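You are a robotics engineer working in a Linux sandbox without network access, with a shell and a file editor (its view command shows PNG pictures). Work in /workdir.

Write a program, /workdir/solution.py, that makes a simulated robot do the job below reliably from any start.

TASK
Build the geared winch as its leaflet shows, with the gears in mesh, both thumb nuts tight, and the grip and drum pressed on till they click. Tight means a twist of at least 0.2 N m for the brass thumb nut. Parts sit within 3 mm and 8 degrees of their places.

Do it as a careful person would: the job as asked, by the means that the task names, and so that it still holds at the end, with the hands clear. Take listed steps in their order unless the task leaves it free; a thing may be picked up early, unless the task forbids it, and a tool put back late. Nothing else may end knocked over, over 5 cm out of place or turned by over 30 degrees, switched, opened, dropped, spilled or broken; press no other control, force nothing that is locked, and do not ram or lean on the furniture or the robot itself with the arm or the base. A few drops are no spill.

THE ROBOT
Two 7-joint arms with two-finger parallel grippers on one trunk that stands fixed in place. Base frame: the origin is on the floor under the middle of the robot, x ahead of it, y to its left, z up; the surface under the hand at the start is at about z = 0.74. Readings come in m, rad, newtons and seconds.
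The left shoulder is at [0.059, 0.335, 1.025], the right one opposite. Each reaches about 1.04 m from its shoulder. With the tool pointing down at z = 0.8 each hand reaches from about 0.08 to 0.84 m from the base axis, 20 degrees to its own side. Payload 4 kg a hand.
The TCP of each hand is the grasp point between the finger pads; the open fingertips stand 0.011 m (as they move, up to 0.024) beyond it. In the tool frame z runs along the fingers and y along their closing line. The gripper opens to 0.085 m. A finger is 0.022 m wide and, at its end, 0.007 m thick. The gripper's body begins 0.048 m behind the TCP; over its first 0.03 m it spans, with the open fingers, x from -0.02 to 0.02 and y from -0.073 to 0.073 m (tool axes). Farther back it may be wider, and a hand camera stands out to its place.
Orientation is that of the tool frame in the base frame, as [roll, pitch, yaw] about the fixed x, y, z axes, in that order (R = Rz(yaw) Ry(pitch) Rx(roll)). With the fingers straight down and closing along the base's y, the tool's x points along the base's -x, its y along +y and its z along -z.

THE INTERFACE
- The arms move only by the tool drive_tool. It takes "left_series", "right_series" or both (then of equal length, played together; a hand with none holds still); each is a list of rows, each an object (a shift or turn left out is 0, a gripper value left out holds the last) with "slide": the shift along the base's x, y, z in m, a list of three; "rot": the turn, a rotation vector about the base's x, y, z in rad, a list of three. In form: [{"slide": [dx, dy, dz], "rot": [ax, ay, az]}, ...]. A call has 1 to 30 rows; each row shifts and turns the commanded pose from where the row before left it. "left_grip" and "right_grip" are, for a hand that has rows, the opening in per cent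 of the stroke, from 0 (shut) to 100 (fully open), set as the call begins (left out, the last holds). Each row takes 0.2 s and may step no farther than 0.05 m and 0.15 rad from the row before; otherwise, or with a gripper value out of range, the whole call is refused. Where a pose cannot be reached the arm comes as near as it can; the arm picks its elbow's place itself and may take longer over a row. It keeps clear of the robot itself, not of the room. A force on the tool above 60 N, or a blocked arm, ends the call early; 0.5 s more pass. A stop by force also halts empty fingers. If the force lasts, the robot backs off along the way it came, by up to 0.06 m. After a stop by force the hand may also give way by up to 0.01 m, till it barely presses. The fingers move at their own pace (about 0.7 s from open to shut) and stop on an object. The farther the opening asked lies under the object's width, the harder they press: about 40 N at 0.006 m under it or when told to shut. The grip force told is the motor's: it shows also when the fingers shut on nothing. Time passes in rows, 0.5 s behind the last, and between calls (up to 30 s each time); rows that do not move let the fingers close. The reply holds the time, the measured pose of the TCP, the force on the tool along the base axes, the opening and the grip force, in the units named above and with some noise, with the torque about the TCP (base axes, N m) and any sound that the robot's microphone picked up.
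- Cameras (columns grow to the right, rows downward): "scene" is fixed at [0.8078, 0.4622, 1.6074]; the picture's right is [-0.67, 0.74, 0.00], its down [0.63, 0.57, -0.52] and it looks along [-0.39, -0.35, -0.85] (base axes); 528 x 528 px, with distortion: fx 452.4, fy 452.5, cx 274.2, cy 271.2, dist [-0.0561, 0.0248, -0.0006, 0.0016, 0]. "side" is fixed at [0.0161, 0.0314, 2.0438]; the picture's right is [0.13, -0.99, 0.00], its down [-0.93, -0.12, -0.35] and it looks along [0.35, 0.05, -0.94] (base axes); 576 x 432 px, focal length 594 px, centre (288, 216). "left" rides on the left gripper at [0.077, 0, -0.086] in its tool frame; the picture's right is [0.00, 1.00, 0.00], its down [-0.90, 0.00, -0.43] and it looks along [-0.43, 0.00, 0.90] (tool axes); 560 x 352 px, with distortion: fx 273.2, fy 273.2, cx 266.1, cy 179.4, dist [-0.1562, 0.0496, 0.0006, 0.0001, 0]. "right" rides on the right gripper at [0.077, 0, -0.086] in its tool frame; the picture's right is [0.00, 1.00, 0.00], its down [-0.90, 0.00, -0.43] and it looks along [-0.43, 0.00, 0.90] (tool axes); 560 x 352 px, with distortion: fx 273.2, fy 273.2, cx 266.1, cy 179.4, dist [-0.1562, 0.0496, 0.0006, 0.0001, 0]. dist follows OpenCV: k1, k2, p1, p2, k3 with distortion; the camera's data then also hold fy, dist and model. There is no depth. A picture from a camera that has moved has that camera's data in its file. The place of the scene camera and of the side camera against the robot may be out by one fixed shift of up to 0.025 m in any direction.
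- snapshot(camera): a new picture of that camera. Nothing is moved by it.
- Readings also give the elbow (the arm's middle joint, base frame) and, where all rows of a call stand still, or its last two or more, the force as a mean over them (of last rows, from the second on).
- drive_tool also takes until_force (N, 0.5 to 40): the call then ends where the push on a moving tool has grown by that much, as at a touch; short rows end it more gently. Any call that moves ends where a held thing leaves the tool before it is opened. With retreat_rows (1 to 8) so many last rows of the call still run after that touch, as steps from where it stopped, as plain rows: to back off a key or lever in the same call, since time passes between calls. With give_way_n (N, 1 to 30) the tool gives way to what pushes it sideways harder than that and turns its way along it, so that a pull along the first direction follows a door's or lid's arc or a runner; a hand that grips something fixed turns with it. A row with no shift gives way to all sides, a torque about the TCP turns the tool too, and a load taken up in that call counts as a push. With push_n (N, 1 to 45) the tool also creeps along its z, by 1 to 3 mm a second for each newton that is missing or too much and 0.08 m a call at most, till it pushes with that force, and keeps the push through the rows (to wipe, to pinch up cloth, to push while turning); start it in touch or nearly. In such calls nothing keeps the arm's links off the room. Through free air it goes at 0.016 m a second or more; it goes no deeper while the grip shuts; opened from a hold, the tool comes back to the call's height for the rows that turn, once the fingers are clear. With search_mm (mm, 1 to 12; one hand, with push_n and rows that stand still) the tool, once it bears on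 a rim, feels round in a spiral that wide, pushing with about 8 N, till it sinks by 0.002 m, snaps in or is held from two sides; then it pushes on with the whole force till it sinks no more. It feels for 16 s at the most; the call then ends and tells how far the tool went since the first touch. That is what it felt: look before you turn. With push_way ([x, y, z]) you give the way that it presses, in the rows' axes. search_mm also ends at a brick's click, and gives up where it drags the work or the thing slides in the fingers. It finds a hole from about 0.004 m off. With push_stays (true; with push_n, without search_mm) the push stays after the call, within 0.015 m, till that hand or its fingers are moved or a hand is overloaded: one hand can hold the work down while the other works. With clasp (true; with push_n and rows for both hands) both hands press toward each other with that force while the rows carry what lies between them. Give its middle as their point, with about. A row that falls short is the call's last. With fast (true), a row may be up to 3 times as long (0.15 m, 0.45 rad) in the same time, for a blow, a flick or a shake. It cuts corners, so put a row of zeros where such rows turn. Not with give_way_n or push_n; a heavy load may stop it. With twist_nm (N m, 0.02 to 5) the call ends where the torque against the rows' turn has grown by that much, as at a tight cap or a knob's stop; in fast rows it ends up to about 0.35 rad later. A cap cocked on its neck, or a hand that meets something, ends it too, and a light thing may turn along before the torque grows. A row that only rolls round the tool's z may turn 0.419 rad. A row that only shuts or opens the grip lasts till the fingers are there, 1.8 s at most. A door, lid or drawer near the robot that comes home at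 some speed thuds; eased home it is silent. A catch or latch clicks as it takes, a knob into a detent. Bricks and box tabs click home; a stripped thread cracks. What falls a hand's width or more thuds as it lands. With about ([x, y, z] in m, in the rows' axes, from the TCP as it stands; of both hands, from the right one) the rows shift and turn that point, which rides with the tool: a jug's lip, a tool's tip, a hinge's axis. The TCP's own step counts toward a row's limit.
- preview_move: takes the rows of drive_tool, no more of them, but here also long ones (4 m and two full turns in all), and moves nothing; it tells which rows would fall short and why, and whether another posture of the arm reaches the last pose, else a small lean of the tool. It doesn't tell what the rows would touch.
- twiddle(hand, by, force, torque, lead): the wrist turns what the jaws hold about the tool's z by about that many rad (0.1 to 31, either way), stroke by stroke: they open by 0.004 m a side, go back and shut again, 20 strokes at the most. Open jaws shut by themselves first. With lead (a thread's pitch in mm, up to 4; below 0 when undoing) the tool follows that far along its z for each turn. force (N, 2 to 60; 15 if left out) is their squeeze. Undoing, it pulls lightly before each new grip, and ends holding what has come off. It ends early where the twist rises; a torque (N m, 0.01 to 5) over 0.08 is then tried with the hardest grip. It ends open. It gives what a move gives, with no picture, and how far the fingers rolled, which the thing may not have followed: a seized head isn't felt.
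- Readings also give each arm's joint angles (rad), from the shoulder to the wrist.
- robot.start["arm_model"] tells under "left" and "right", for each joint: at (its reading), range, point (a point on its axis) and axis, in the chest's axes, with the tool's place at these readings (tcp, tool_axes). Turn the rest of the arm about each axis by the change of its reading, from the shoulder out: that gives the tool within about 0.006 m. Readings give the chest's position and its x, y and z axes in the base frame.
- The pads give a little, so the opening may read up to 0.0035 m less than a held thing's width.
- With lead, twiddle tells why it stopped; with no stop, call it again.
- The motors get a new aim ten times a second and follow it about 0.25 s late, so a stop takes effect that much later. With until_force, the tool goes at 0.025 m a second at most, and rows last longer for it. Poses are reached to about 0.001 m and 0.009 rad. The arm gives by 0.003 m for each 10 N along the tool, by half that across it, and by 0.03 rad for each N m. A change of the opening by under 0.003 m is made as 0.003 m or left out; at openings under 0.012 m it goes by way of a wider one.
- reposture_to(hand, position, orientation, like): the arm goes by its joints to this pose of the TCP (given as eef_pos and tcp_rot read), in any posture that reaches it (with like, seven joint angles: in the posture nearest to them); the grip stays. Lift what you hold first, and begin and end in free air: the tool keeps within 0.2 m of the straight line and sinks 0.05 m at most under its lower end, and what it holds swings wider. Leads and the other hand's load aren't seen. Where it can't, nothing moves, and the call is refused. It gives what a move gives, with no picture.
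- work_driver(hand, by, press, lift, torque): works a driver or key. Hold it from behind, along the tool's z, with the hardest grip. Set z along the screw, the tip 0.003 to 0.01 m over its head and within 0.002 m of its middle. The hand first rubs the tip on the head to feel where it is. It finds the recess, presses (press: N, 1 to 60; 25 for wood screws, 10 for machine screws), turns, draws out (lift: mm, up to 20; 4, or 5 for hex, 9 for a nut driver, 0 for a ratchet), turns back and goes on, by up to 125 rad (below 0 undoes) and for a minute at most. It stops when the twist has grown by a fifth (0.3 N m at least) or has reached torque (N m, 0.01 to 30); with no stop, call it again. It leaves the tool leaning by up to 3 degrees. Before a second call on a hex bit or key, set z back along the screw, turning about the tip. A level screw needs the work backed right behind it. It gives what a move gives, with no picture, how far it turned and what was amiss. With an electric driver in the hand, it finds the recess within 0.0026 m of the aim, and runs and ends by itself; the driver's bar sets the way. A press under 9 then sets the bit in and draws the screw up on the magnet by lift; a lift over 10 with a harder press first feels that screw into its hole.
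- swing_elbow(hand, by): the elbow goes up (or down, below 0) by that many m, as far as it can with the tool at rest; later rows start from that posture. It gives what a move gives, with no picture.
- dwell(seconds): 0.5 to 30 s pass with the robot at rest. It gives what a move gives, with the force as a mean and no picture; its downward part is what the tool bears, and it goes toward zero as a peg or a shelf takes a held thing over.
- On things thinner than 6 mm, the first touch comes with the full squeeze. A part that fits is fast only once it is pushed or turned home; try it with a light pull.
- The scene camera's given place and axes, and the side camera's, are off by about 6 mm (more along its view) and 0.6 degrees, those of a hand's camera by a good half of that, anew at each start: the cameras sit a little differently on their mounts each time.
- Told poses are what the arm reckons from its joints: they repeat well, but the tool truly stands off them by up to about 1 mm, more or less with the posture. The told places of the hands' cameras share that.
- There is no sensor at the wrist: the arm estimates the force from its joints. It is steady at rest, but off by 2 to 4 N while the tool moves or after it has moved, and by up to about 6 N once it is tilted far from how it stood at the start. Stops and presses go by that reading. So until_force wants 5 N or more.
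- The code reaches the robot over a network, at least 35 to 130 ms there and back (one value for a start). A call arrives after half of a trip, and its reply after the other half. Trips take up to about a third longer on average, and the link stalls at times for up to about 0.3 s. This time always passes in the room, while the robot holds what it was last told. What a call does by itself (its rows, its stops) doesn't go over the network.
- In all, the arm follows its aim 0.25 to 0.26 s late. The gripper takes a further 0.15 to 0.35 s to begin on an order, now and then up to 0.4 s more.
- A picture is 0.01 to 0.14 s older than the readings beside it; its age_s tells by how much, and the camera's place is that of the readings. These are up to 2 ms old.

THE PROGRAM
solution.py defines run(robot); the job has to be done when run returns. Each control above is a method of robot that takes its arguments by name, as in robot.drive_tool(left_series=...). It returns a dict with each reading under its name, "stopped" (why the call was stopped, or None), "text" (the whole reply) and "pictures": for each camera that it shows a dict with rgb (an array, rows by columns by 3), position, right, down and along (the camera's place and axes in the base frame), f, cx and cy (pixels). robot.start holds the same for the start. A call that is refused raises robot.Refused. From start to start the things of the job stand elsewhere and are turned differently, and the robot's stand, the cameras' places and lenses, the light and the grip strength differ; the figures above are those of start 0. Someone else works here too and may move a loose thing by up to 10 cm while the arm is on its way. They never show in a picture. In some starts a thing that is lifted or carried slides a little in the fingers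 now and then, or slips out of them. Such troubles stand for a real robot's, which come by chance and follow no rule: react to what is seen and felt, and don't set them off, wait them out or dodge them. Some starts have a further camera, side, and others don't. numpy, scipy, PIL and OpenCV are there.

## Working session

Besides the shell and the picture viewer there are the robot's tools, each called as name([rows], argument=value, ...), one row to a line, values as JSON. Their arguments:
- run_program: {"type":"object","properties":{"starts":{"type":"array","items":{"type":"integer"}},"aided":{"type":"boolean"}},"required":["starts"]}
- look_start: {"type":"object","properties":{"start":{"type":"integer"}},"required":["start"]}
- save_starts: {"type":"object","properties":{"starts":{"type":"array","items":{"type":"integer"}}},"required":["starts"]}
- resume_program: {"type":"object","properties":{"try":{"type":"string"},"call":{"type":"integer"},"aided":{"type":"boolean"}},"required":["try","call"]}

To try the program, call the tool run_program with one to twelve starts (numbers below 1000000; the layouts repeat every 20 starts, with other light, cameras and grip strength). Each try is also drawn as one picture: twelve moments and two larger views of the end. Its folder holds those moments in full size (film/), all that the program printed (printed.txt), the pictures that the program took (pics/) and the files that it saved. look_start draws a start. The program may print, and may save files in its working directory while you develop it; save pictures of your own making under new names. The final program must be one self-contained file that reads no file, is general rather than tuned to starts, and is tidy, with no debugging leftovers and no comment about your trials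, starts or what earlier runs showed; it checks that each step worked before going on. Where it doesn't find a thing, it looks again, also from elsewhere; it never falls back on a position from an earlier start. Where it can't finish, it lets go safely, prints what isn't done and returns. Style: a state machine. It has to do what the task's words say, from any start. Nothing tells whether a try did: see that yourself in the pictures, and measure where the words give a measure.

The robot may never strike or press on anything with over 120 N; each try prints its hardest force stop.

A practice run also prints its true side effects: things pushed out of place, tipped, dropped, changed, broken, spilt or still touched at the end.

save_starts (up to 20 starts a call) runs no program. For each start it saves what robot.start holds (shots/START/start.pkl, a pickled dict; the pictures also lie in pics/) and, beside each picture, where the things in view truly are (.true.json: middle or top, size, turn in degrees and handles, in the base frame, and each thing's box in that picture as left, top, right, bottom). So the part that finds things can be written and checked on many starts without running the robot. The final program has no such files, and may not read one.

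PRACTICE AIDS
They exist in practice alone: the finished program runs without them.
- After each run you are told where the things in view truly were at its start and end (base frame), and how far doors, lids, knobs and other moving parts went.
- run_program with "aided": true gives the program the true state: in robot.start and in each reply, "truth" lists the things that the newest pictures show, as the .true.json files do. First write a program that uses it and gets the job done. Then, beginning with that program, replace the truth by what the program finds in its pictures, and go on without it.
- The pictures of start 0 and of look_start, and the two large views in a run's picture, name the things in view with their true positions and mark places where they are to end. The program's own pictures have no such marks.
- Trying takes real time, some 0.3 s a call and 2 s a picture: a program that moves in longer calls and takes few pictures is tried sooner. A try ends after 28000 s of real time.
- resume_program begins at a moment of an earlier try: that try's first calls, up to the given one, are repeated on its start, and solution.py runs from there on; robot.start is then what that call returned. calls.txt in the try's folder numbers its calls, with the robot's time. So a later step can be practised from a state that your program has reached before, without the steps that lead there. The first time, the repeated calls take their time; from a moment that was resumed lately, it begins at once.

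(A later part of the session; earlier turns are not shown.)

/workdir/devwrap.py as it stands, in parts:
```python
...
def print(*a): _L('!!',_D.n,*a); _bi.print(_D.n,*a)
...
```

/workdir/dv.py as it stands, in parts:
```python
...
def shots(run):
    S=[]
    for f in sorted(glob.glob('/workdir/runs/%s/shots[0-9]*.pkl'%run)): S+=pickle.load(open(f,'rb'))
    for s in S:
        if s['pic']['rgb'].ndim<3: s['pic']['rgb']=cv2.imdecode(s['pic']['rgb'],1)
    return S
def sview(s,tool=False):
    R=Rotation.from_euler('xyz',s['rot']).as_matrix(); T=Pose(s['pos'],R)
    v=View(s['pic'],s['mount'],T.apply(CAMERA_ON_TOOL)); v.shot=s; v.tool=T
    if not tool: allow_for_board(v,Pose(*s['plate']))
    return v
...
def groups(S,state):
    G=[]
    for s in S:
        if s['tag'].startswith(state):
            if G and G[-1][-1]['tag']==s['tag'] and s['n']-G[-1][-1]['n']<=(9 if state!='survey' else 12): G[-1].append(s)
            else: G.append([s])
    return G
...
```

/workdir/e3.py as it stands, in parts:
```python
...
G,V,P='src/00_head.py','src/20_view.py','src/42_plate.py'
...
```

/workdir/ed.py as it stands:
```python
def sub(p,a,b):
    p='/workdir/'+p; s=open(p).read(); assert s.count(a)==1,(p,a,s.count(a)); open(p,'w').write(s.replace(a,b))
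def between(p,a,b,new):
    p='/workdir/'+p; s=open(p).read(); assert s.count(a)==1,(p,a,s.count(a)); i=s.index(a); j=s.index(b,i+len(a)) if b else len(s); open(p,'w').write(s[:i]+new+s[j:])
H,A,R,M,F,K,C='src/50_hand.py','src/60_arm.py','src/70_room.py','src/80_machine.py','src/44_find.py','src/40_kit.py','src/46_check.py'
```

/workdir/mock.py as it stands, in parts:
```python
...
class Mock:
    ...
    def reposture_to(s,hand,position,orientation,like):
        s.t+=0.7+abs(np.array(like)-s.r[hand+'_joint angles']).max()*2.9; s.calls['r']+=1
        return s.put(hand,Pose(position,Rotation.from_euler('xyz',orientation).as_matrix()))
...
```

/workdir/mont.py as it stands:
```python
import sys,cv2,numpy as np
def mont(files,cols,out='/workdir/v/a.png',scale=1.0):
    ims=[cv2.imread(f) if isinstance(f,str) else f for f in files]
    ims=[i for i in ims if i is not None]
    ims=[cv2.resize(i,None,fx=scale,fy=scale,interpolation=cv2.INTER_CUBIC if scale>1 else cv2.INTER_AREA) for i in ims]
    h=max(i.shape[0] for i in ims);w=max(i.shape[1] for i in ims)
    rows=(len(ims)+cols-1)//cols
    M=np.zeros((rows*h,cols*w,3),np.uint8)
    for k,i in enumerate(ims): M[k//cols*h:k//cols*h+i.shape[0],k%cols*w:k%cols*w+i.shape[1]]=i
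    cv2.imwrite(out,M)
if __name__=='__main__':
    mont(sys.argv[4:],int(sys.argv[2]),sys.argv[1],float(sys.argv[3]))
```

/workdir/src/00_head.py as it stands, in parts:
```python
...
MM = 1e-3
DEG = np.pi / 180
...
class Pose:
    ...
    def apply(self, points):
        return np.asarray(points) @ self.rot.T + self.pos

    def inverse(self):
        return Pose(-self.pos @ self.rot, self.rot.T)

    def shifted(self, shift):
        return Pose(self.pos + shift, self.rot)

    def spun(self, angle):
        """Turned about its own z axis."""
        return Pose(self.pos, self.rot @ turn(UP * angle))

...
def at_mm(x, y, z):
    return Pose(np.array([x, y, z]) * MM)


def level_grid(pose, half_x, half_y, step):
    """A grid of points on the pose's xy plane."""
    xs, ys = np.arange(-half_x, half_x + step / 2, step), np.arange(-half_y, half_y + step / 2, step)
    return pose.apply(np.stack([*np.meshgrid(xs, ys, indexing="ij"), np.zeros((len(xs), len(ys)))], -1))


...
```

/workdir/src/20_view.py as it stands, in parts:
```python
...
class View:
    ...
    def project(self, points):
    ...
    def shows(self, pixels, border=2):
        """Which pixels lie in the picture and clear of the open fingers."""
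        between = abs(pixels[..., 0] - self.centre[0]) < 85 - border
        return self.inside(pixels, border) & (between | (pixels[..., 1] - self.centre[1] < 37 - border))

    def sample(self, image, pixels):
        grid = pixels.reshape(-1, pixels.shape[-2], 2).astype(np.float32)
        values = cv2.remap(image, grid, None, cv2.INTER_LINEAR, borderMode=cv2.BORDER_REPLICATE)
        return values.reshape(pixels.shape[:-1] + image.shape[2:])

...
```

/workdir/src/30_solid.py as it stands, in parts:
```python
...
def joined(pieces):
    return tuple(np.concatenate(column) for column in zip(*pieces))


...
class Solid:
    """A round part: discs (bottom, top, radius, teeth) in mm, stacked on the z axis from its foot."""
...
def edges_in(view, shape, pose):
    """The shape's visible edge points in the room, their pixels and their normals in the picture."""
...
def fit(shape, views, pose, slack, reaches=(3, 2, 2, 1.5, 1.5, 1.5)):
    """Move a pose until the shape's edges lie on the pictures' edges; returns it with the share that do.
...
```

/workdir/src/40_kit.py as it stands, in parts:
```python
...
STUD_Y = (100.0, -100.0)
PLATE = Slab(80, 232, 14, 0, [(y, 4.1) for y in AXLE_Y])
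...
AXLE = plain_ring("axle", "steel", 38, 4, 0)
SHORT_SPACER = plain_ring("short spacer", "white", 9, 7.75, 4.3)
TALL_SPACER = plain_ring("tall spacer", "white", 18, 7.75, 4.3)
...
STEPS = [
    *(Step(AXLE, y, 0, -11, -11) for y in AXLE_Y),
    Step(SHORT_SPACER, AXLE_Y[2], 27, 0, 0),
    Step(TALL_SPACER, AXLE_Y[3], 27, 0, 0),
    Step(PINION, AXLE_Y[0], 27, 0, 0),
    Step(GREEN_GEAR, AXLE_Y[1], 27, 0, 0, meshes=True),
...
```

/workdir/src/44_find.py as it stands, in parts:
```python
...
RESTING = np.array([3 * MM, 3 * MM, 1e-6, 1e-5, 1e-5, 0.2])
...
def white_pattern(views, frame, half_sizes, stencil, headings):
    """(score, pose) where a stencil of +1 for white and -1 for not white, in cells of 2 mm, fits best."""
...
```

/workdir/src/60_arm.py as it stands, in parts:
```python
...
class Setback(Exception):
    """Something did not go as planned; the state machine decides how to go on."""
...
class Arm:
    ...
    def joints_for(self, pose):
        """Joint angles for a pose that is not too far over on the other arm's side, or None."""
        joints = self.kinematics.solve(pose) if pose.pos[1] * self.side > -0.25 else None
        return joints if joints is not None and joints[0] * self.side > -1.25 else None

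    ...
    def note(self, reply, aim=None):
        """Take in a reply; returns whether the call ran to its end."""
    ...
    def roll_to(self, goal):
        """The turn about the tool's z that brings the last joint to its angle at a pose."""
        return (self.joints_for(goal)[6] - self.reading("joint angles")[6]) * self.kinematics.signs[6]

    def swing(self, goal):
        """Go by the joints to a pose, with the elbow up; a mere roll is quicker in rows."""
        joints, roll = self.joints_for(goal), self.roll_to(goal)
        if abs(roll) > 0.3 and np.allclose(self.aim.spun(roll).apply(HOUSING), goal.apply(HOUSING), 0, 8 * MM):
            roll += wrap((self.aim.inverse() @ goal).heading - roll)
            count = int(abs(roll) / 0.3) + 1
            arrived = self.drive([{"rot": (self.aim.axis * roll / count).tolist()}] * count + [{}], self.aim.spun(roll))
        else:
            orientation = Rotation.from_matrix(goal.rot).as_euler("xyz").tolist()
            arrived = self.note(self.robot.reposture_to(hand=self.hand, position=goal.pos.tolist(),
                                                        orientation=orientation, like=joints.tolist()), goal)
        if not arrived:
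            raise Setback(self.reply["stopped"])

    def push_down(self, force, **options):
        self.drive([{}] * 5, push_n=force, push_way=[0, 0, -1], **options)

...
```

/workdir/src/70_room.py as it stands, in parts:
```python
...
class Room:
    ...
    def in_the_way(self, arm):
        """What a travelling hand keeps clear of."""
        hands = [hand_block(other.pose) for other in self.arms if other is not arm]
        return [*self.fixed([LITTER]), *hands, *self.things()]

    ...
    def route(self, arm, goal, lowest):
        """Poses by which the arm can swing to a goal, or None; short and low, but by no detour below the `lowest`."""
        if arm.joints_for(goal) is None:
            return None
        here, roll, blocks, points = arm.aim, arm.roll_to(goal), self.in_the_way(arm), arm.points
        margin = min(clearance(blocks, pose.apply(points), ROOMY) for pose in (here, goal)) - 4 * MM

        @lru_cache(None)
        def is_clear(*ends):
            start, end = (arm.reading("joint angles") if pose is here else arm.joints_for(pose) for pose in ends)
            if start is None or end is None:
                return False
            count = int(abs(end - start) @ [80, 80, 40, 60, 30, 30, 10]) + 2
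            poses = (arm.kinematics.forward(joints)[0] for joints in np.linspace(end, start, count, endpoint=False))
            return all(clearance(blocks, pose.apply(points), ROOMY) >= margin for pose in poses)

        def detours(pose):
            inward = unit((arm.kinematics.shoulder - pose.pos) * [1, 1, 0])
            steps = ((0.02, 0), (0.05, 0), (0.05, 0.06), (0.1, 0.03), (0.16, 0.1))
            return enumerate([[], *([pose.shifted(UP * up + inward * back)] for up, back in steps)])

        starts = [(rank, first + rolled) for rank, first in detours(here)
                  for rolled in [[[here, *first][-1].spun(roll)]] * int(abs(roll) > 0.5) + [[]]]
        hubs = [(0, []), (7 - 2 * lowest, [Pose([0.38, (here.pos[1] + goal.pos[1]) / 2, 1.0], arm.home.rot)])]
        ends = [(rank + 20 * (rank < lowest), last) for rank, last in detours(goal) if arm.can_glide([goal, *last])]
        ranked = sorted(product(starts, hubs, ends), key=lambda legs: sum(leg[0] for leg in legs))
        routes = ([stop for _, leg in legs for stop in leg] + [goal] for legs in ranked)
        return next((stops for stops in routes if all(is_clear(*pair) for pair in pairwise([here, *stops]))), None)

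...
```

```bash
cd /workdir && cp -r src src_bak4 && ls runs/018* runs/017_start81 | head -40; cat runs/018*/printed.txt | head -50; grep -n "" runs/017_start81/log.txt | grep -n -i -B12 -A12 "searc" | tail -60 | cut -c1-220
```

```text
runs/017_start81:
calls.txt
film
film.png
log.txt
pics
printed.txt
shots0.pkl
shots1.pkl
shots2.pkl
shots3.pkl
solution.py

runs/018_start83:
calls.txt
film
film.png
pics
printed.txt
solution.py
r 0 220 roll 4.3 off [ 1.04  0.62  1.79  0.03 -0.63  0.44  0.97] sag -44 maxdiff 1.79 t 5.2
r 220 0 roll -4.0 off [-1.12  0.67 -1.77 -0.03  0.66  0.5  -0.88] sag -35 maxdiff 1.77 t 5.1
r 30 150 roll 2.8 off [ 0.97  0.4   1.52  0.03 -0.44  0.37  0.7 ] sag -41 maxdiff 1.52 t 4.6
r 150 30 roll -2.0 off [ 1.25 -0.2   0.97  0.02  0.65  0.09 -0.73] sag -0 maxdiff 1.15 t 3.6
r 60 300 roll 4.4 off [ 1.16  0.69  1.93  0.03 -0.73  0.44  1.06] sag -51 maxdiff 1.93 t 5.6
r 300 60 roll -4.0 off [-1.09  0.66 -1.74 -0.03  0.76  0.36 -0.96] sag -45 maxdiff 1.74 t 5.1
r 330 120 roll -3.2 off [ 1.52 -0.38  1.04  0.03  0.92  0.25 -1.08] sag -0 maxdiff 1.29 t 4.0
skip 100 320
skip 0 220
l 220 0 roll 3.1 off [-0.71  0.3  -1.18 -0.02  0.72  0.28 -0.62] sag -26 maxdiff 1.47 t 4.4
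l 30 150 roll -3.1 off [ 0.38  0.09  0.81  0.02 -0.44  0.12  0.36] sag -15 maxdiff 0.86 t 3.4
l 150 30 roll 0.9 off [-0.28  0.03 -0.37 -0.01  0.21 -0.04 -0.19] sag -0 maxdiff 1.37 t 4.2
l 60 300 roll -5.1 off [ 0.76  0.44  1.54  0.03 -0.92  0.42  0.8 ] sag -57 maxdiff 1.54 t 4.6
l 300 60 roll 3.3 off [-0.65  0.32 -1.22 -0.02  0.76  0.24 -0.64] sag -33 maxdiff 1.52 t 4.5
skip 330 120
skip 100 320
376-376:1336 LOCATE 14 thumb nut t3207 real5785
377-377:    pinpoint 1.2s thumb nut 0.94 [ 382.8 -183.2  755.5] tilt 0 hd 0.0 err [-0.2  0.8  0.5] tilt 0
378-378:    pinpoint 1.4s drum 0.32 [ 381.2 -186.9  760. ] tilt 0 hd -0.0 
379-379:    identify 2.6s thumb nut 2 views 0.94 
380-380:    plan 0.0s right lean 0 tip [0.  0.  2.5] open 38 cost 0.19 tooltilt 0
381-381:   1349 drive r t3235 [ 382.8 -182.8  774.8] F [1.7 0.6 1.9] w26.0 right=0 
382-382:    in hand [494.3 -84.4 837.1] tilt 0 hd -0.2 err [-0.7  0.6  0.1] tilt 1
383-383:   1355 drive r t3246 [494.2 -83.7 836.9] F [2.2 0.5 1.5] w26.0 until=8 stopped in row 4 (right hand): FELT
384:384:   1356 drive r t3258 [494.2 -88.3 831.9] F [1.8 1.8 1.1] w26.0 push_=10 searc=4 stopped in row 5 (right hand): it sank and bears again, or is held from two sides the right tool went since the first touch: [0.000
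385-385:    lower end let_go 0.8 drop 0
386-386:    find_on_peg 0.1s 0.22 d [-0.8 -0.8  2.1] [493.6 -85.2 813.9] tilt 0 hd -0.2 err [-0.4  3.8  0.9] tilt 0
387-387:!! 1367 INSPECT: the thumb nut is not on its seat
388-388:1367 RECOVER 14 thumb nut t3277 real5937
389-389:1368 SURVEY 14 thumb nut t3279 real5939
390-390:    find_leaflet 0.4s [658.6  17.1 740. ] 6
391-391:    likeliest 0.0s 3 of 3; 0.39 [ 471. -249.  761.] err [ -22.6 -159.6  -51.7] tilt 0; 0.32 [493. -88. 818.] err [-0.5  0.7  4.5] tilt 0; 0.31 [328. 370. 761.] err [-174.2  259.8  -43.7] tilt 0; 0.29 [496. -43. 8
392-392:1400 LOCATE 14 thumb nut t3342 real6002
393-393:    plan 0.4s left None
394-394:    plan 0.4s right None
395-395:    pinpoint 1.2s thumb nut 0.72 [494.6 -87.3 817.5] tilt 0 hd -0.0 err [0.6 1.7 4.5] tilt 0
396-396:    pinpoint 1.4s drum 0.31 [494.2 -88.1 809.4] tilt 0 hd -0.0 
397-397:    identify 2.6s thumb nut 2 views 0.72 
398-398:    plan 0.1s left lean 0 tip [ 0.  -0.   2.5] open 38 cost 0.24 tooltilt 0
399-399:   1412 drive l t3375 [494.2 -87.4 836.5] F [-1.9 -0.2 -0.9] w26.0 left_=0 
400-400:    in hand [495.  -84.5 837.5] tilt 0 hd 0.1 err [-0.   2.5  4.5] tilt 1
401-401:   1418 drive l t3382 [494.9 -84.6 841.2] F [-0.2 -0.3 -0.6] w26.0 until=8 stopped in row 4 (left hand): FELT
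402:402:   1419 drive l t3400 [487.2 -85.  836.4] F [ 1.  -2.3  6.2] w26.0 push_=10 searc=4  the left tool went since the first touch: [-0.0078, -0.0004, -0.0047]
403-403:   1420 drive l t3402 [487.1 -85.2 836.4] F [-0.4 -0.4 -1.2] w26.0 until=8 stopped in row 4 (left hand): FELT
404-404:!! 1420 LOWER: the thumb nut does not go down
405-405:1420 RECOVER 14 thumb nut t3402 real6179
406-406:1421 PUT_BY 14 thumb nut t3404 real6187
407-407:   1425 drive l t3417 [ 403.8 -164.   779. ] F [-0.6  0.  -1.1] w26.0 until=6 stopped in row 9 (left hand): FELT
408-408:1427 LOCATE 14 thumb nut t3420 real6214
409-409:    pinpoint 1.0s thumb nut 1.03 [ 403.8 -161.9  755.5] tilt 0 hd 0.0 err [-0.2  0.1  0.5] tilt 0
410-410:    pinpoint 1.3s drum 0.34 [ 406.9 -163.6  760. ] tilt 0 hd 0.0 
411-411:    identify 2.3s thumb nut 2 views 1.03 
412-412:    plan 0.0s right lean 0 tip [0.  0.  2.5] open 38 cost 0.12 tooltilt 0
413-413:   1439 drive r t3448 [ 403.7 -162.1  774.9] F [2.4 1.  2. ] w26.0 right=0 
414-414:    in hand [494.5 -84.5 836.6] tilt 0 hd -0.5 err [-0.5  0.5 -0.4] tilt 0
415-415:   1445 drive r t3459 [494.7 -84.7 836.9] F [1.2 0.8 1.2] w26.0 until=8 stopped in row 4 (right hand): FELT
416:416:   1446 drive r t3477 [500.  -80.7 834.6] F [-0.8  1.4  7.4] w26.0 push_=10 searc=4  the right tool went since the first touch: [0.0054, 0.004, -0.0025]
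417-417:   1447 drive r t3478 [499.9 -81.1 834.9] F [1.  1.  1.4] w26.0 until=8 stopped in row 3 (right hand): FELT
418-418:!! 1447 LOWER: the thumb nut does not go down
419-419:1447 RECOVER 14 thumb nut t3478 real6469
420-420:1448 PUT_BY 14 thumb nut t3480 real6484
421-421:   1452 drive r t3491 [ 364.4 -144.5  775.3] F [1.8 1.6 1.1] w26.0 until=6 stopped in row 10 (right hand): FELT
422-422:1454 LOCATE 14 thumb nut t3494 real6504
423-423:    pinpoint 1.2s thumb nut 1.03 [ 364.  -144.4  755.5] tilt 0 hd 0.0 err [0.  0.6 0.5] tilt 0
424-424:    pinpoint 1.4s drum 0.35 [ 367.9 -145.9  760. ] tilt 0 hd 0.0 
425-425:    identify 2.7s thumb nut 2 views 1.03 
426-426:    plan 0.0s right lean 0 tip [ 0.  -0.   2.5] open 38 cost 0.13 tooltilt 0
427-427:   1467 drive r t3520 [ 363.5 -143.9  774.8] F [1.3 0.7 1.8] w26.0 right=0 
428-428:    in hand [494.4 -84.4 836.5] tilt 0 hd 0.0 err [0.4 0.6 0.5] tilt 1
429-429:   1473 drive r t3532 [494.7 -83.7 834.9] F [ 1.9 -0.3  2.2] w26.0 until=8 stopped in row 5 (right hand): FELT
430:430:   1474 drive r t3548 [489.3 -70.8 824.7] F [1.6 1.1 1.7] w26.0 push_=10 searc=4 stopped in row 5 (right hand): it sank and bears again, or is held from two sides the right tool went since the first touch: [-0.00
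431-431:    lower end let_go -6.4 drop 0
432-432:    find_on_peg 0.1s 0.13 d [-0.8 -0.8 -4.9] [493.6 -85.2 806.9] tilt 0 hd 0.8 err [  3.6 -13.2   1.9] tilt 0
433-433:!! 1485 INSPECT: the thumb nut is not on its seat
434-434:1485 FINISH 14 thumb nut t3567 real6698
435-435:!! 1488 Not done: thumb nut, red grip, drum
```

```bash
cd /workdir && cat > e1.py <<'EOF'
from ed import *
between(A,'    def swing(self, goal):','    def push_down','''    def swing(self, goal):
        """Go by the joints to a pose, with the elbow up."""
        reply = self.robot.reposture_to(hand=self.hand, position=goal.pos.tolist(), like=self.joints_for(goal).tolist(),
                                        orientation=Rotation.from_matrix(goal.rot).as_euler("xyz").tolist())
        if not self.note(reply, goal):
            raise Setback(reply["stopped"])

''')
sub(R,'here, roll, blocks, points = arm.aim, arm.roll_to(goal), self.in_the_way(arm), arm.points','here, blocks, points = arm.aim, self.in_the_way(arm), arm.points')
between(R,'        starts = [(rank, first + rolled)','        hubs = ','')
sub(R,'product(starts, hubs, ends)','product(detours(here), hubs, ends)')
EOF
PYTHONPATH=. python e1.py && sed -n '/def route/,/def viewpoint(/p' src/70_room.py; cat mm.sh; sed -n 1,200p mock.py | cut -c1-250
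```

```text
    def route(self, arm, goal, lowest):
        """Poses by which the arm can swing to a goal, or None; short and low, but by no detour below the `lowest`."""
        if arm.joints_for(goal) is None:
            return None
        here, blocks, points = arm.aim, self.in_the_way(arm), arm.points
        margin = min(clearance(blocks, pose.apply(points), ROOMY) for pose in (here, goal)) - 4 * MM

        @lru_cache(None)
        def is_clear(*ends):
            start, end = (arm.reading("joint angles") if pose is here else arm.joints_for(pose) for pose in ends)
            if start is None or end is None:
                return False
            count = int(abs(end - start) @ [80, 80, 40, 60, 30, 30, 10]) + 2
            poses = (arm.kinematics.forward(joints)[0] for joints in np.linspace(end, start, count, endpoint=False))
            return all(clearance(blocks, pose.apply(points), ROOMY) >= margin for pose in poses)

        def detours(pose):
            inward = unit((arm.kinematics.shoulder - pose.pos) * [1, 1, 0])
            steps = ((0.02, 0), (0.05, 0), (0.05, 0.06), (0.1, 0.03), (0.16, 0.1))
            return enumerate([[], *([pose.shifted(UP * up + inward * back)] for up, back in steps)])

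        hubs = [(0, []), (7 - 2 * lowest, [Pose([0.38, (here.pos[1] + goal.pos[1]) / 2, 1.0], arm.home.rot)])]
        ends = [(rank + 20 * (rank < lowest), last) for rank, last in detours(goal) if arm.can_glide([goal, *last])]
        ranked = sorted(product(detours(here), hubs, ends), key=lambda legs: sum(leg[0] for leg in legs))
        routes = ([stop for _, leg in legs for stop in leg] + [goal] for legs in ranked)
        return next((stops for stops in routes if all(is_clear(*pair) for pair in pairwise([here, *stops]))), None)

    def viewpoint(self, arm, point, back, yaw, pitch=0):
cd /workdir; python mock.py 0 1 2 3 4 5 6 7 8 9 > /tmp/a0 2>&1 & python mock.py 10 11 12 13 14 15 16 17 18 19 > /tmp/a1 2>&1; wait; cat /tmp/a0 /tmp/a1 | grep -v "winch is built" | grep -v "\[\]$" | cut -c1-260
# offline dry run: ideal robot, perception replaced by truth. python mock.py layouts...
exec(open('/workdir/dv.py').read())
import time
class Refused(Exception): pass
class Mock:
    Refused=Refused
    def __init__(s,n):
        s.start=pickle.load(open('/workdir/shots/%d/start.pkl'%n,'rb')); s.r=dict(s.start); s.r['stopped']=None; s.r['text']=''; s.t=0; s.calls=Counter()
        s.k={h:Kinematics(s.start['arm_model'][h],np.array(s.start['chest position'])) for h in HANDS}
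    def pose(s,h): return Pose(s.r[h+'_eef_pos'],Rotation.from_euler('xyz',s.r[h+'_tcp_rot']).as_matrix())
    def put(s,h,p):
        s.r[h+'_eef_pos']=p.pos; s.r[h+'_tcp_rot']=Rotation.from_matrix(p.rot).as_euler('xyz'); j=s.k[h].solve(p,0)
        if j is not None: s.r[h+'_joint angles']=j
        return dict(s.r)
    def reposture_to(s,hand,position,orientation,like):
        s.t+=0.7+abs(np.array(like)-s.r[hand+'_joint angles']).max()*2.9; s.calls['r']+=1
        return s.put(hand,Pose(position,Rotation.from_euler('xyz',orientation).as_matrix()))
    def drive_tool(s,**k):
        h='left' if 'left_series' in k else 'right'; p=s.pose(h); s.t+=0.5+0.2*len(k[h+'_series']); s.calls['d']+=1; assert len(k[h+'_series'])<=30
        for r in k[h+'_series']:
            assert np.linalg.norm(r.get('slide',0))<=0.05 and np.linalg.norm(r.get('rot',0))<=0.419
            p=Pose(p.pos+r.get('slide',0),turn(r.get('rot',[0,0,0]))@p.rot)
        if h+'_grip' in k: s.r[h+'_opening']=k[h+'_grip']/100*0.085 or (s.B.opening-(0.012 if round(s.B.opening*1e3-12,1) in [w.width for w in s.B.part.kind.waists] else 0.007) if s.B.step not in s.B.room.built else 0)
        r=s.put(h,p); r['text']='heard: snap' if 'push_n' in k else ''; return r
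    def twiddle(s,**k): r=dict(s.r); r['stopped']='torque'; r['text']='fingers rolled: 0.0'; return r
    def snapshot(s,camera): s.calls['s']+=1; return s.start
def true_parts(n,P):
    out=[]
    for t in TT[n]:
        k=KN.get(t['name'])
        if k and k is not AXLE:
            c=np.array(t['centre']); rel=(P@BOARD_ON_PLATE).inverse().apply(c)[:2]; i=np.argmax(abs(rel)-BOARD.half); o=np.zeros(3); o[i]=np.sign(rel[i])
            rot=turn(np.cross(UP,o)*(t['tilt']%180)*DEG); out.append(Part(k,Pose(c-rot[:,2]*k.shape.height/2,rot)))
    spots=Room([]); spots.plate=P; spots.loose=out+[Part(BRIDGE,P@BRIDGE_REST)]
    return out+[Part(DRUM,Pose(spots.resting_places(DRUM,P.pos)[0].point))]
for n in map(int,sys.argv[1:]):
    b=[t for t in TT[n] if t['name']=='winch bridge'][0]['centre']; P=Pose([b[0]+0.13,b[1],PLATE_Z]); parts=true_parts(n,P)
    find_plate=lambda v:P; calibrate=lambda v,p:(np.zeros(6),P,0.1 if len(v)>=6 else 9); sightings=lambda *a:[]
    find_leaflet=lambda v,p:(P@at_mm(172,0,-23)); likeliest=lambda k,s:parts; identify=lambda r,*a:(1,r.pose); allow_for_board=lambda *a:0
    find_on_peg=lambda st,v,seat,h:(1 if len(v)==2 else 0,seat.shifted(UP*(st.home-st.rest)*MM*B.fastened)); find_in_hand=lambda l,v:(1,l.pose)
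    m=Mock(n); B=m.B=Builder(m); t0=time.time(); notes=[]
    _c=Builder.choose_grasp
    def cg(s):
        t=time.time(); a,g=_c(s); tool=g.tool
        if g.cost>1.3 or time.time()-t>3: notes.append('%s %s c%.1f lean%.0f tilt%.0f %.0fs'%(s.part.kind.name[:7],a.hand[0],g.cost,np.arccos(abs(tool.axis@s.part.pose.axis))/DEG,180-tool.tilt/DEG,time.time()-t))
        return a,g
    SETBACKS_PER_STEP=1
    _t=Builder.travel
    def tv(s,goal):
        try: _t(s,goal)
        except Setback:
            a=s.arm; f=lambda p:(p.pos,p.axis,a.joints_for(p),clearance(s.room.in_the_way(a),p.apply(a.points),0.1))
            print('  from',*f(a.aim),'\n  to',*f(goal)); raise
    Builder.travel=tv; Builder.choose_grasp=cg; B.run(); Builder.choose_grasp=_c; Builder.travel=_t
    print(n,'t%.0f'%m.t,dict(m.calls),'%.0fs'%(time.time()-t0),notes,flush=True)
```

```bash
cd /workdir && grep -n "INSPECT\|FORCED\|!!" runs/017_start81/log.txt | cut -c1-150 | head -50; cat > t_a.py <<'EOF'
from dv import *
S=shots('017_start81')
for g in groups(S,'inspect'):
    s=g[0]; T=[t for t in s['truth'] if 'axle' in t['name'] or 'board' in t['name'] or 'plate' in t['name']]
    print(s['n'],s['tag'],len(g),s['hand'],s['aplate'][0]*1e3,[(t['name'][:8],(np.array(t['centre'])*1e3).round(1).tolist()) for t in T if abs(t['centre'][0]-s['plate'][0][0])<.03][:2])
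print({t['name'] for s in S for t in s['truth']})
EOF
python t_a.py
```

```text
58:FORCED DROP 0.3116121342493164 [338.5 234.4 848. ]
59:!! 253 CARRY: the tall spacer has left the fingers
71:!! 309 PICK: the fingers did not get the tall spacer
93:FORCED DROP 0.1419159421350969 [ 558.3 -259.8  856.9]
94:!! 396 CARRY: the red pinion has left the fingers
184:FORCED DROP 0.23790107336660343 [562.9 210.1 845.9]
185:!! 710 CARRY: the thumb nut has left the fingers
201:!! 778 INSPECT: the thumb nut is not on its seat
213:!! 825 LOCATE: the thumb nut is not where it was
235:!! 874 PICK: there is no way to take the thumb nut
256:!! 923 PICK: there is no way to take the thumb nut
269:!! 971 LOCATE: the thumb nut is not where it was
283:!! 1018 LOCATE: the thumb nut is not where it was
299:!! 1075 PICK: the fingers did not get the thumb nut
313:!! 1125 LOCATE: the thumb nut is not where it was
326:!! 1173 LOCATE: the thumb nut is not where it was
340:!! 1220 LOCATE: the thumb nut is not where it was
354:!! 1269 LOCATE: the thumb nut is not where it was
372:!! 1329 LOWER: the thumb nut does not go down
387:!! 1367 INSPECT: the thumb nut is not on its seat
404:!! 1420 LOWER: the thumb nut does not go down
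418:!! 1447 LOWER: the thumb nut does not go down
433:!! 1485 INSPECT: the thumb nut is not on its seat
435:!! 1488 Not done: thumb nut, red grip, drum
114 inspect 0 axle 2 left [494.488  15.704 762.525] [('steel ax', [494.0, 70.0, 771.0])]
144 inspect 1 axle 2 left [494.488  15.704 762.525] [('steel ax', [495.0, 34.0, 771.0]), ('steel ax', [494.0, 71.0, 771.0])]
175 inspect 2 axle 2 left [494.488  15.704 762.525] [('steel ax', [494.0, -2.0, 771.0]), ('steel ax', [494.0, 34.0, 771.0])]
205 inspect 3 axle 2 left [494.488  15.704 762.525] [('steel ax', [495.0, -39.0, 771.0]), ('steel ax', [494.0, -3.0, 771.0])]
234 inspect 4 short spacer 2 left [494.488  15.704 762.525] [('steel ax', [495.0, -39.0, 771.0]), ('steel ax', [495.0, -3.0, 771.0])]
378 inspect 5 tall spacer 2 right [494.78   15.629 762.293] [('steel ax', [495.0, -39.0, 771.0]), ('steel ax', [495.0, -3.0, 771.0])]
457 inspect 6 red pinion 2 right [494.78   15.629 762.293] [('steel ax', [495.0, -39.0, 771.0]), ('steel ax', [495.0, -3.0, 771.0])]
486 inspect 7 green double gear 2 right [494.78   15.629 762.293] [('steel ax', [495.0, -39.0, 771.0]), ('steel ax', [495.0, -3.0, 771.0])]
515 inspect 8 blue double gear 2 right [494.78   15.629 762.293] [('steel ax', [495.0, -39.0, 771.0]), ('steel ax', [495.0, -3.0, 771.0])]
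553 inspect 9 yellow output gear 2 right [494.78   15.629 762.293] [('steel ax', [495.0, -39.0, 771.0]), ('steel ax', [495.0, -3.0, 771.0])]
584 inspect 10 pillar 2 left [494.488  15.704 762.525] [('steel ax', [495.0, -39.0, 771.0]), ('steel ax', [495.0, -3.0, 771.0])]
613 inspect 11 pillar 2 left [494.488  15.704 762.525] [('steel ax', [495.0, -39.0, 771.0]), ('steel ax', [495.0, -3.0, 771.0])]
641 inspect 12 bridge 2 left [494.488  15.704 762.525] [('steel ax', [495.0, -40.0, 771.0]), ('steel ax', [495.0, -3.0, 771.0])]
670 inspect 13 thumb nut 2 left [494.488  15.704 762.525] [('steel ax', [495.0, -40.0, 771.0]), ('steel ax', [495.0, -3.0, 771.0])]
691 inspect 13 thumb nut 2 left [494.488  15.704 762.525] [('steel ax', [494.0, -39.0, 771.0]), ('steel ax', [494.0, -3.0, 771.0])]
774 inspect 14 thumb nut 2 left [494.488  15.704 762.525] [('steel ax', [485.0, -43.0, 771.0]), ('steel ax', [486.0, -6.0, 771.0])]
1363 inspect 14 thumb nut 2 right [494.78   15.629 762.293] [('steel ax', [496.0, -44.0, 771.0]), ('steel ax', [497.0, -8.0, 771.0])]
1481 inspect 14 thumb nut 2 right [494.78   15.629 762.293] [('steel ax', [485.0, -42.0, 771.0]), ('steel ax', [487.0, -5.0, 771.0])]
{'winch bridge', 'yellow output gear', 'steel axle', 'tall spacer', 'red drive grip', 'brass thumb nut', 'red drive pinion', 'bridge pillar', 'short spacer', 'blue double gear', 'green double gear'}
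```

```bash
cd /workdir && cat > t_a.py <<'EOF'
from dv import *
import time
def outline_votes(views,plate):
    spread=level_grid(Pose(),24*MM,24*MM,MM).reshape(-1,3); found=[]
    for heading in np.arange(-6,6.1,0.5)*DEG:
        pose=plate.spun(heading); score=0
        for view in views:
            points,_,normals=edges_in(view,PLATE,pose)
            doubled=np.c_[normals[:,0]**2-normals[:,1]**2,2*normals[:,0]*normals[:,1]]
            px=view.project(points+spread[:,None])
            score=score+((view.sample(view.edges,px)*doubled).sum(-1)*view.shows(px)).mean(1)
        found.append((score.max()/len(views),pose.shifted(spread[score.argmax()])))
    return max(found,key=lambda p:p[0])
rng=np.random.default_rng(0)
for run in sys.argv[1:]:
  S=shots(run)
  for g in groups(S,'inspect'):
    s=g[0]; V=[sview(q) for q in g]; P=Pose(*s['aplate'])
    T=sorted([t['centre'] for q in g for t in q['truth'] if 'axle' in t['name'] and abs(t['centre'][0]-P.pos[0])<.03 and abs(t['centre'][2]-.771)<.002],key=lambda c:c[1])
    off=np.mean([min((np.array(c)[:2]-h[:2] for h in P.apply(PLATE.holes)),key=np.linalg.norm) for c in T],0) if T else np.zeros(2)
    t=time.time()
    p0,m0=fit(PLATE,V,P,RESTING)
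    G=Pose(P.pos+np.r_[rng.uniform(-12,12,2)*MM,0],P.rot).spun(rng.uniform(-3,3)*DEG)
    sc,p1=outline_votes(V,G); p1,m1=fit(PLATE,V,p1,RESTING)
    stencil=np.pad(np.ones((40,116)),4,constant_values=-1)
    sw,p2=white_pattern(V,G,(0.09,0.17),stencil,np.arange(-8,9)*DEG); d2=(p2.pos-P.pos)[:2]*1e3; p2,m2=fit(PLATE,V,p2,RESTING,(8,6,4,3,2,1.5))
    f=lambda p:'%5.1f %5.1f %5.2f'%(*((p.pos-P.pos)[:2]*1e3),(p.heading-P.heading)/DEG)
    print(run[-2:],s['tag'][8:18].ljust(10),'true %5.1f %5.1f'%tuple(off*1e3),'| %.2f'%m0,f(p0),'| %.2f %.2f'%(sc,m1),f(p1),'| %.2f %3.0f %3.0f %.2f'%(sw,*d2,m2),f(p2),'%.1fs'%(time.time()-t),flush=True)
EOF
python t_a.py 017_start81 017_start83 017_start74
```

```text
81 0 axle     true  -0.3  -0.6 | 0.62  -0.8   0.3  0.26 | 0.59 0.62  -0.8   0.3  0.27 | 0.74  -0   1 0.62  -0.8   0.4  0.27 3.2s
81 1 axle     true   0.1   0.2 | 0.55  -0.8   0.2  0.23 | 0.51 0.55  -0.8   0.2  0.23 | 0.74  -1   2 0.55  -0.8   0.2  0.23 3.3s
81 2 axle     true  -0.4   0.3 | 0.57  -1.1   0.6  0.10 | 0.46 0.57  -1.1   0.6  0.10 | 0.74  -1   1 0.57  -1.1   0.6  0.10 3.1s
81 3 axle     true   0.0   0.0 | 0.51  -1.0   0.2  0.16 | 0.37 0.51  -1.0   0.2  0.16 | 0.74  -2   2 0.51  -1.0   0.2  0.16 3.1s
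81 4 short sp true   0.3   0.0 | 0.46  -1.0   0.6  0.16 | 0.35 0.45  -1.0   0.7  0.15 | 0.72  -2   3 0.45  -1.0   0.7  0.16 3.2s
81 5 tall spa true  -0.0   0.1 | 0.41  -0.5   0.5  0.11 | 0.32 0.41  -0.5   0.5  0.11 | 0.57  -2   1 0.41  -0.5   0.5  0.11 3.1s
81 6 red pini true  -0.0   0.1 | 0.33  -1.3   0.6  0.16 | 0.20 0.33  -1.3   0.7  0.16 | 0.28  -3   2 0.33  -1.3   0.7  0.15 3.0s
81 7 green do true  -0.0   0.1 | 0.30  -0.8   0.6 -0.04 | 0.18 0.30  -0.8   0.6 -0.03 | 0.29  -1   2 0.30  -0.8   0.6 -0.01 3.0s
81 8 blue dou true  -0.0   0.1 | 0.32  -0.6   0.5 -0.05 | 0.21 0.32  -0.6   0.6 -0.06 | 0.32  -1   1 0.32  -0.7   0.6 -0.06 3.0s
81 9 yellow o true  -0.0   0.1 | 0.32  -0.8   0.6  0.12 | 0.20 0.32  -0.8   0.6  0.13 | 0.24  -2   2 0.32  -0.8   0.7  0.13 2.9s
81 10 pillar  true   0.5   0.0 | 0.35  -0.3   0.1  0.10 | 0.21 0.33  -0.4  10.1  0.10 | 0.21  -0  32 0.27  -0.5  30.5  0.12 2.8s
81 11 pillar  true   0.5   0.0 | 0.38  -0.9   0.6  0.16 | 0.20 0.38  -0.9   0.7  0.16 | 0.22  -1  -1 0.38  -0.9   0.6  0.15 2.7s
81 12 bridge  true   0.5  -0.5 | 0.29  -0.7   0.0  0.08 | 0.16 0.29  -0.7  -0.0  0.09 | 0.27 -46   1 0.17 -47.3   0.7 -0.06 2.8s
81 13 thumb n true   0.5  -0.5 | 0.27  -0.3  -0.2  0.03 | 0.17 0.27  -0.3  -0.2  0.02 | 0.32  -3  16 0.21  -0.6  15.8 -0.10 2.6s
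81 13 thumb n true   0.0   0.0 | 0.29  -0.6   0.2 -0.28 | 0.17 0.29  -0.6   0.2 -0.28 | 0.32  -4  16 0.18  -1.7  16.5 -1.13 2.6s
81 14 thumb n true  -8.2  -3.7 | 0.12   0.6  -1.3 -0.76 | 0.16 0.34  -9.0  -3.5 -0.95 | 0.30  -9  -1 0.34  -9.0  -3.5 -0.95 2.8s
81 14 thumb n true   3.2  -5.1 | 0.16  -0.3  -0.1  0.19 | 0.16 0.27   3.0  -4.7 -2.12 | 0.28   2   8 0.19   2.3   8.4 -3.10 2.7s
81 14 thumb n true  -6.5  -2.6 | 0.14  -0.3  -1.1  0.56 | 0.13 0.25  -7.0  -2.2 -3.39 | 0.27 -54  19 0.19 -52.3  19.0 -3.66 2.7s
83 0 axle     true  -0.8   0.1 | 0.61  -0.2   0.4  0.03 | 0.56 0.61  -0.2   0.4  0.03 | 0.72   0   2 0.61  -0.2   0.4  0.02 2.7s
83 1 axle     true  -0.2  -0.6 | 0.56   0.5  -0.7 -0.03 | 0.49 0.55   0.5  -0.7 -0.05 | 0.73  -1  -0 0.56   0.5  -0.7 -0.02 2.9s
83 2 axle     true  -0.7   0.1 | 0.50   0.6  -0.5 -0.02 | 0.45 0.50   0.6  -0.6 -0.03 | 0.75   0   1 0.50   0.6  -0.6 -0.03 2.8s
83 3 axle     true  -0.8   0.3 | 0.37   0.5  -0.6 -0.03 | 0.36 0.37   0.5  -0.6 -0.04 | 0.75  -0   1 0.37   0.5  -0.6 -0.02 2.8s
83 4 short sp true  -0.9   0.5 | 0.45  -0.3   0.4 -0.22 | 0.35 0.45  -0.3   0.4 -0.22 | 0.71  -1   3 0.44  -0.3   0.4 -0.22 2.8s
83 5 tall spa true  -0.4   0.3 | 0.36   0.4   0.4  0.04 | 0.32 0.36   0.4   0.4  0.04 | 0.72   1   2 0.35   0.4   0.4  0.04 2.7s
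83 6 red pini true   0.0  -0.6 | 0.26   0.3   0.3 -0.13 | 0.21 0.26   0.0   0.4  0.08 | 0.47  -1   1 0.26   0.3   0.3 -0.10 2.8s
83 7 green do true  -0.7   0.0 | 0.34  -0.1   0.4 -0.19 | 0.24 0.34  -0.1   0.4 -0.19 | 0.52   0   1 0.34  -0.1   0.4 -0.19 2.6s
83 8 blue dou true   0.0  -0.9 | 0.23   0.3  -0.3 -0.14 | 0.19 0.22  -0.1  -0.3  0.23 | 0.36  -1   1 0.22  -0.2  -0.3  0.23 2.6s
83 9 yellow o true   0.0  -0.9 | 0.25  -0.0   0.1 -0.12 | 0.20 0.25  -0.0   0.1 -0.12 | 0.23  -2   1 0.27  -0.2   0.0 -0.16 2.7s
83 10 pillar  true  -0.7   0.0 | 0.30  -0.4   0.1 -0.28 | 0.18 0.30  -0.4   0.1 -0.28 | 0.21  -1  38 0.26  -0.2  34.4 -0.26 2.6s
83 11 pillar  true   0.0  -0.6 | 0.28  -0.2  -0.1 -0.24 | 0.17 0.30  -0.2  -8.7 -0.20 | 0.19 -42  -1 0.12 -41.2   0.0 -0.04 2.7s
83 12 bridge  true   0.0  -0.6 | 0.20   0.1   0.2 -0.04 | 0.15 0.19  -0.4   0.2 -0.21 | 0.29 -46   2 0.15 -45.9   0.3 -0.18 2.7s
83 13 thumb n true   0.0  -0.4 | 0.25  -0.1   0.3  0.12 | 0.12 0.25  -0.1   0.3  0.12 | 0.29 -10 -47 0.15  -7.2 -46.5 -4.18 2.7s
83 13 thumb n true   0.1  -0.2 | 0.30   0.2  -0.5  0.12 | 0.17 0.30   0.2  -0.5  0.13 | 0.33  -3  14 0.17  -0.7  13.1 -0.60 2.5s
83 14 thumb n true  -0.9   0.0 | 0.34  -0.0  -0.3 -0.17 | 0.19 0.34  -0.0  -0.3 -0.17 | 0.34  -0   2 0.35  -0.0  -0.3 -0.16 2.6s
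83 14 thumb n true  -0.2  -0.6 | 0.33  -0.4   0.1  0.18 | 0.19 0.33  -0.4   0.1  0.20 | 0.30  -3  14 0.29  -0.5  15.0  0.22 2.5s
83 15 red gri true  -0.9   0.0 | 0.28  -0.4   0.0  0.24 | 0.14 0.28  -0.4   0.0  0.25 | 0.29  -3   0 0.19  -1.9   0.1 -0.85 2.6s
83 15 red gri true  -0.7  -0.2 | 0.27   0.1  -0.2  0.14 | 0.13 0.27   0.1  -0.2  0.14 | 0.29  -3  -0 0.20  -1.5  -0.6 -1.09 2.5s
74 0 axle     true  -0.8  -0.4 | 0.67  -0.1  -0.1  0.06 | 0.58 0.67  -0.1  -0.1  0.06 | 0.75   0   1 0.67  -0.1  -0.1  0.05 2.4s
74 1 axle     true  -0.7   0.9 | 0.65  -0.1  -0.0  0.02 | 0.54 0.65  -0.1  -0.0  0.02 | 0.75   0   0 0.65  -0.1  -0.0  0.02 2.5s
74 2 axle     true  -0.7   0.5 | 0.61  -0.0  -0.1  0.04 | 0.47 0.61  -0.0  -0.1  0.04 | 0.76  -1   2 0.61  -0.0  -0.1  0.05 2.4s
74 3 axle     true  -0.6   0.7 | 0.56   0.2  -0.1  0.07 | 0.43 0.56   0.2  -0.1  0.06 | 0.78   0   1 0.56   0.2  -0.1  0.06 2.4s
74 4 short sp true   0.4   0.7 | 0.50   0.6   0.2  0.07 | 0.39 0.50   0.6   0.2  0.07 | 0.72  -0   2 0.50   0.6   0.2  0.07 2.4s
74 5 tall spa true   0.1   0.7 | 0.50   0.6   0.0  0.02 | 0.33 0.51   0.6   0.0  0.02 | 0.75  -0   2 0.51   0.6   0.0  0.02 2.4s
74 6 red pini true   0.1   0.7 | 0.41   0.4   0.1  0.03 | 0.27 0.41   0.4   0.1  0.03 | 0.61   1   0 0.41   0.4   0.1  0.03 2.3s
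74 7 green do true  -0.1   0.5 | 0.39   0.5  -0.3  0.02 | 0.25 0.38   0.5  -0.3  0.02 | 0.51   1   2 0.39   0.5  -0.2  0.02 2.5s
74 8 blue dou true   0.9  -0.9 | 0.39   0.6  -0.2  0.00 | 0.24 0.39   0.6  -0.2  0.00 | 0.35   0   2 0.39   0.6  -0.2  0.01 2.5s
74 9 yellow o true   0.9  -0.9 | 0.37   0.7   0.0  0.03 | 0.22 0.37   0.7   0.0  0.02 | 0.23   1   3 0.37   0.7   0.0  0.03 2.5s
74 10 pillar  true  -0.6   0.5 | 0.34   0.2   0.1  0.05 | 0.22 0.34   0.2   7.9  0.03 | 0.21  -0   0 0.34   0.1   0.1  0.05 2.3s
74 11 pillar  true  -0.6   0.5 | 0.41   0.3  -0.1  0.03 | 0.21 0.41   0.3  -0.1  0.03 | 0.24  -1  -0 0.41   0.2  -0.1  0.03 2.4s
74 12 bridge  true  -0.6   0.5 | 0.29   0.1  -0.3 -0.09 | 0.18 0.29   0.1  -0.3 -0.09 | 0.26 -44  46 0.13 -44.4  46.1 -1.09 2.5s
74 13 thumb n true  -0.6   0.5 | 0.29  -0.3   0.6  0.11 | 0.17 0.28  -0.2   9.0  0.16 | 0.31  -3  22 0.24  -0.3  23.1  0.16 2.2s
74 13 thumb n true   0.4   0.5 | 0.29   0.2   0.3  0.13 | 0.17 0.27   0.2   9.3  0.15 | 0.32  -1  20 0.26   0.2  20.5  0.17 2.3s
74 14 thumb n true   0.9  -0.4 | 0.31   0.2   0.4 -0.10 | 0.19 0.31   0.2   0.4 -0.10 | 0.29 -45  21 0.18 -44.1  20.0  0.07 2.5s
74 14 thumb n true   0.1  -1.4 | 0.32  -0.3  -1.0  0.24 | 0.20 0.32  -0.3  -1.1  0.24 | 0.29 -46  17 0.19 -44.7  17.1  0.32 2.5s
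74 15 red gri true   0.6  -0.9 | 0.33   0.1  -0.5  0.18 | 0.16 0.33   0.1  -0.6  0.17 | 0.31  -0   7 0.30   0.1   8.4  0.15 2.6s
74 15 red gri true   0.4  -0.0 | 0.27   0.8  -0.3  0.06 | 0.15 0.27   0.8  -0.3  0.05 | 0.27  -1   1 0.27   0.8  -0.3  0.07 2.5s
74 16 drum    true   0.1  -0.0 | 0.35   1.0  -0.6  0.04 | 0.19 0.35   1.0  -0.6  0.04 | 0.31  -1   2 0.32   1.0   1.9  0.04 2.6s
74 16 drum    true   0.4  -0.0 | 0.35   0.8  -0.6  0.05 | 0.19 0.35   0.8  -0.8  0.05 | 0.32   0   2 0.34   0.8   1.2  0.04 2.5s
```

```bash
cd /workdir && cat > t_a.py <<'EOF'
from dv import *
import time
class Group:
    teeth=1
    def __init__(s,members): s.members=members
    def contour(s,eye):
        pieces=[(shape.contour(pose.inverse().apply(eye)),pose) for shape,pose in s.members]
        return joined((pose.apply(p),t@pose.rot.T) for (p,t),pose in pieces)
def outline_votes(shape,views,plate):
    spread=level_grid(Pose(),21*MM,21*MM,1.4*MM).reshape(-1,3); found=[]
    for heading in np.arange(-6,6.1,1)*DEG:
        pose=plate.spun(heading); score=0
        for view in views:
            points,_,normals=edges_in(view,shape,pose)
            doubled=np.c_[normals[:,0]**2-normals[:,1]**2,2*normals[:,0]*normals[:,1]]
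            px=view.project(points+spread[:,None])
            score=score+((view.sample(view.edges,px)*doubled).sum(-1)*view.shows(px)).mean(1)
        found.append((score.max()/len(views),pose.shifted(spread[score.argmax()])))
    return max(found,key=lambda p:p[0])
rng=np.random.default_rng(0)
STUD=Solid([(0,47,4,0)])
for run in sys.argv[1:]:
  S=shots(run)
  for g in groups(S,'inspect'):
    s=g[0]; V=[sview(q) for q in g]; P=Pose(*s['aplate']); k=int(s['tag'].split()[1])
    if k<9: continue
    T=sorted([t['centre'] for q in g for t in q['truth'] if 'axle' in t['name'] and abs(t['centre'][0]-P.pos[0])<.03 and abs(t['centre'][2]-.771)<.002],key=lambda c:c[1])
    off=np.mean([min((np.array(c)[:2]-h[:2] for h in P.apply(PLATE.holes)),key=np.linalg.norm) for c in T],0) if T else np.zeros(2)
    t=time.time()
    shape=Group([(PLATE,Pose())]+[(STUD,at_mm(0,y,0)) for y in STUD_Y]+[(st.kind.shape,at_mm(0,st.y,st.home)) for st in STEPS[:k] if st.kind.shape.teeth<=1 and st.kind not in (AXLE,SHORT_SPACER,TALL_SPACER)])
    p0,m0=fit(shape,V,P,RESTING)
    G=Pose(P.pos+np.r_[rng.uniform(-10,10,2)*MM,0],P.rot).spun(rng.uniform(-2,2)*DEG)
    sc,p1=outline_votes(shape,V,G); p1,m1=fit(shape,V,p1,RESTING)
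    f=lambda p:'%5.1f %5.1f %5.2f'%(*((p.pos-P.pos)[:2]*1e3),(p.heading-P.heading)/DEG)
    print(run[-2:],s['tag'][8:18].ljust(10),'true %5.1f %5.1f'%tuple(off*1e3),'| %.2f'%m0,f(p0),'| %.2f %.2f'%(sc,m1),f(p1),'%.1fs'%(time.time()-t),flush=True)
EOF
python t_a.py 017_start81 017_start83 017_start74
```

```text
81 9 yellow o true  -0.0   0.1 | 0.41  -0.8   0.5  0.13 | 0.23 0.41  -0.8   0.5  0.13 0.9s
81 10 pillar  true   0.5   0.0 | 0.33  -0.3   0.1  0.09 | 0.16 0.33  -0.3   0.1  0.08 0.8s
81 11 pillar  true   0.5   0.0 | 0.38  -0.8   0.2  0.03 | 0.18 0.38  -0.8   0.2  0.03 1.0s
81 12 bridge  true   0.5  -0.5 | 0.25  -0.6  -0.0  0.06 | 0.09 0.25  -0.6  -0.1  0.06 1.3s
81 13 thumb n true   0.5  -0.5 | 0.29  -0.2  -0.4 -0.01 | 0.17 0.29  -0.2  -0.4 -0.02 1.5s
81 13 thumb n true   0.0   0.0 | 0.32  -0.7   0.0 -0.43 | 0.19 0.32  -0.7   0.0 -0.43 1.6s
81 14 thumb n true  -8.2  -3.7 | 0.12   0.2  -0.2 -0.23 | 0.14 0.33  -9.2  -3.7 -1.19 2.0s
81 14 thumb n true   3.2  -5.1 | 0.14  -0.2  -0.3 -0.01 | 0.15 0.27   3.0  -4.9 -2.32 1.6s
81 14 thumb n true  -6.5  -2.6 | 0.14  -0.3  -0.3  0.24 | 0.15 0.31  -6.9  -2.4 -3.47 1.6s
83 9 yellow o true   0.0  -0.9 | 0.34  -0.3   0.0 -0.19 | 0.25 0.34  -0.4   0.0 -0.25 0.8s
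83 10 pillar  true  -0.7   0.0 | 0.28  -0.5   0.1 -0.29 | 0.17 0.28  -0.5   0.1 -0.29 0.7s
83 11 pillar  true   0.0  -0.6 | 0.29  -0.2  -0.1 -0.19 | 0.16 0.30  -0.2  -0.1 -0.19 0.7s
83 12 bridge  true   0.0  -0.6 | 0.17   0.1  -0.1  0.03 | 0.07 0.17   0.2  -0.3 -0.02 1.3s
83 13 thumb n true   0.0  -0.4 | 0.27  -0.1   0.0  0.03 | 0.12 0.27  -0.1  -0.0  0.02 1.8s
83 13 thumb n true   0.1  -0.2 | 0.31   0.1  -0.2  0.13 | 0.18 0.31   0.1  -0.2  0.13 1.5s
83 14 thumb n true  -0.9   0.0 | 0.31  -0.1  -0.4 -0.15 | 0.13 0.31  -0.1  -0.4 -0.15 2.0s
83 14 thumb n true  -0.2  -0.6 | 0.31  -0.4  -0.1  0.29 | 0.21 0.31  -0.4  -0.2  0.27 1.5s
83 15 red gri true  -0.9   0.0 | 0.28  -0.4   0.0  0.25 | 0.17 0.28  -0.4   0.0  0.25 2.1s
83 15 red gri true  -0.7  -0.2 | 0.28   0.0  -0.2  0.16 | 0.17 0.28   0.0  -0.3  0.16 2.0s
74 9 yellow o true   0.9  -0.9 | 0.42   0.7   0.1  0.02 | 0.27 0.42   0.7   0.1  0.02 0.8s
74 10 pillar  true  -0.6   0.5 | 0.35   0.2  -0.0  0.07 | 0.17 0.36   0.2   0.0  0.07 0.7s
74 11 pillar  true  -0.6   0.5 | 0.40   0.4  -0.2 -0.14 | 0.17 0.40   0.4  -0.2 -0.14 1.0s
74 12 bridge  true  -0.6   0.5 | 0.25   0.2  -0.3 -0.16 | 0.09 0.25   0.2  -0.3 -0.17 1.3s
74 13 thumb n true  -0.6   0.5 | 0.31  -0.1   0.4  0.17 | 0.15 0.31  -0.1   0.4  0.16 1.5s
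74 13 thumb n true   0.4   0.5 | 0.34   0.3   0.3  0.16 | 0.20 0.34   0.3   0.4  0.16 1.5s
74 14 thumb n true   0.9  -0.4 | 0.28   0.3   0.4 -0.03 | 0.18 0.29   0.3   0.5 -0.04 1.7s
74 14 thumb n true   0.1  -1.4 | 0.32  -0.2  -0.9  0.28 | 0.19 0.32  -0.2  -0.9  0.28 1.7s
74 15 red gri true   0.6  -0.9 | 0.30   0.2  -0.7  0.18 | 0.18 0.31   0.2  -0.7  0.18 2.3s
74 15 red gri true   0.4  -0.0 | 0.32   1.0  -0.6  0.06 | 0.20 0.32   1.0  -0.6  0.06 2.3s
74 16 drum    true   0.1  -0.0 | 0.33   1.0  -0.5  0.05 | 0.18 0.33   1.0  -0.7  0.05 2.9s
74 16 drum    true   0.4  -0.0 | 0.33   0.8  -0.6  0.09 | 0.18 0.33   0.8  -0.6  0.09 2.9s
```

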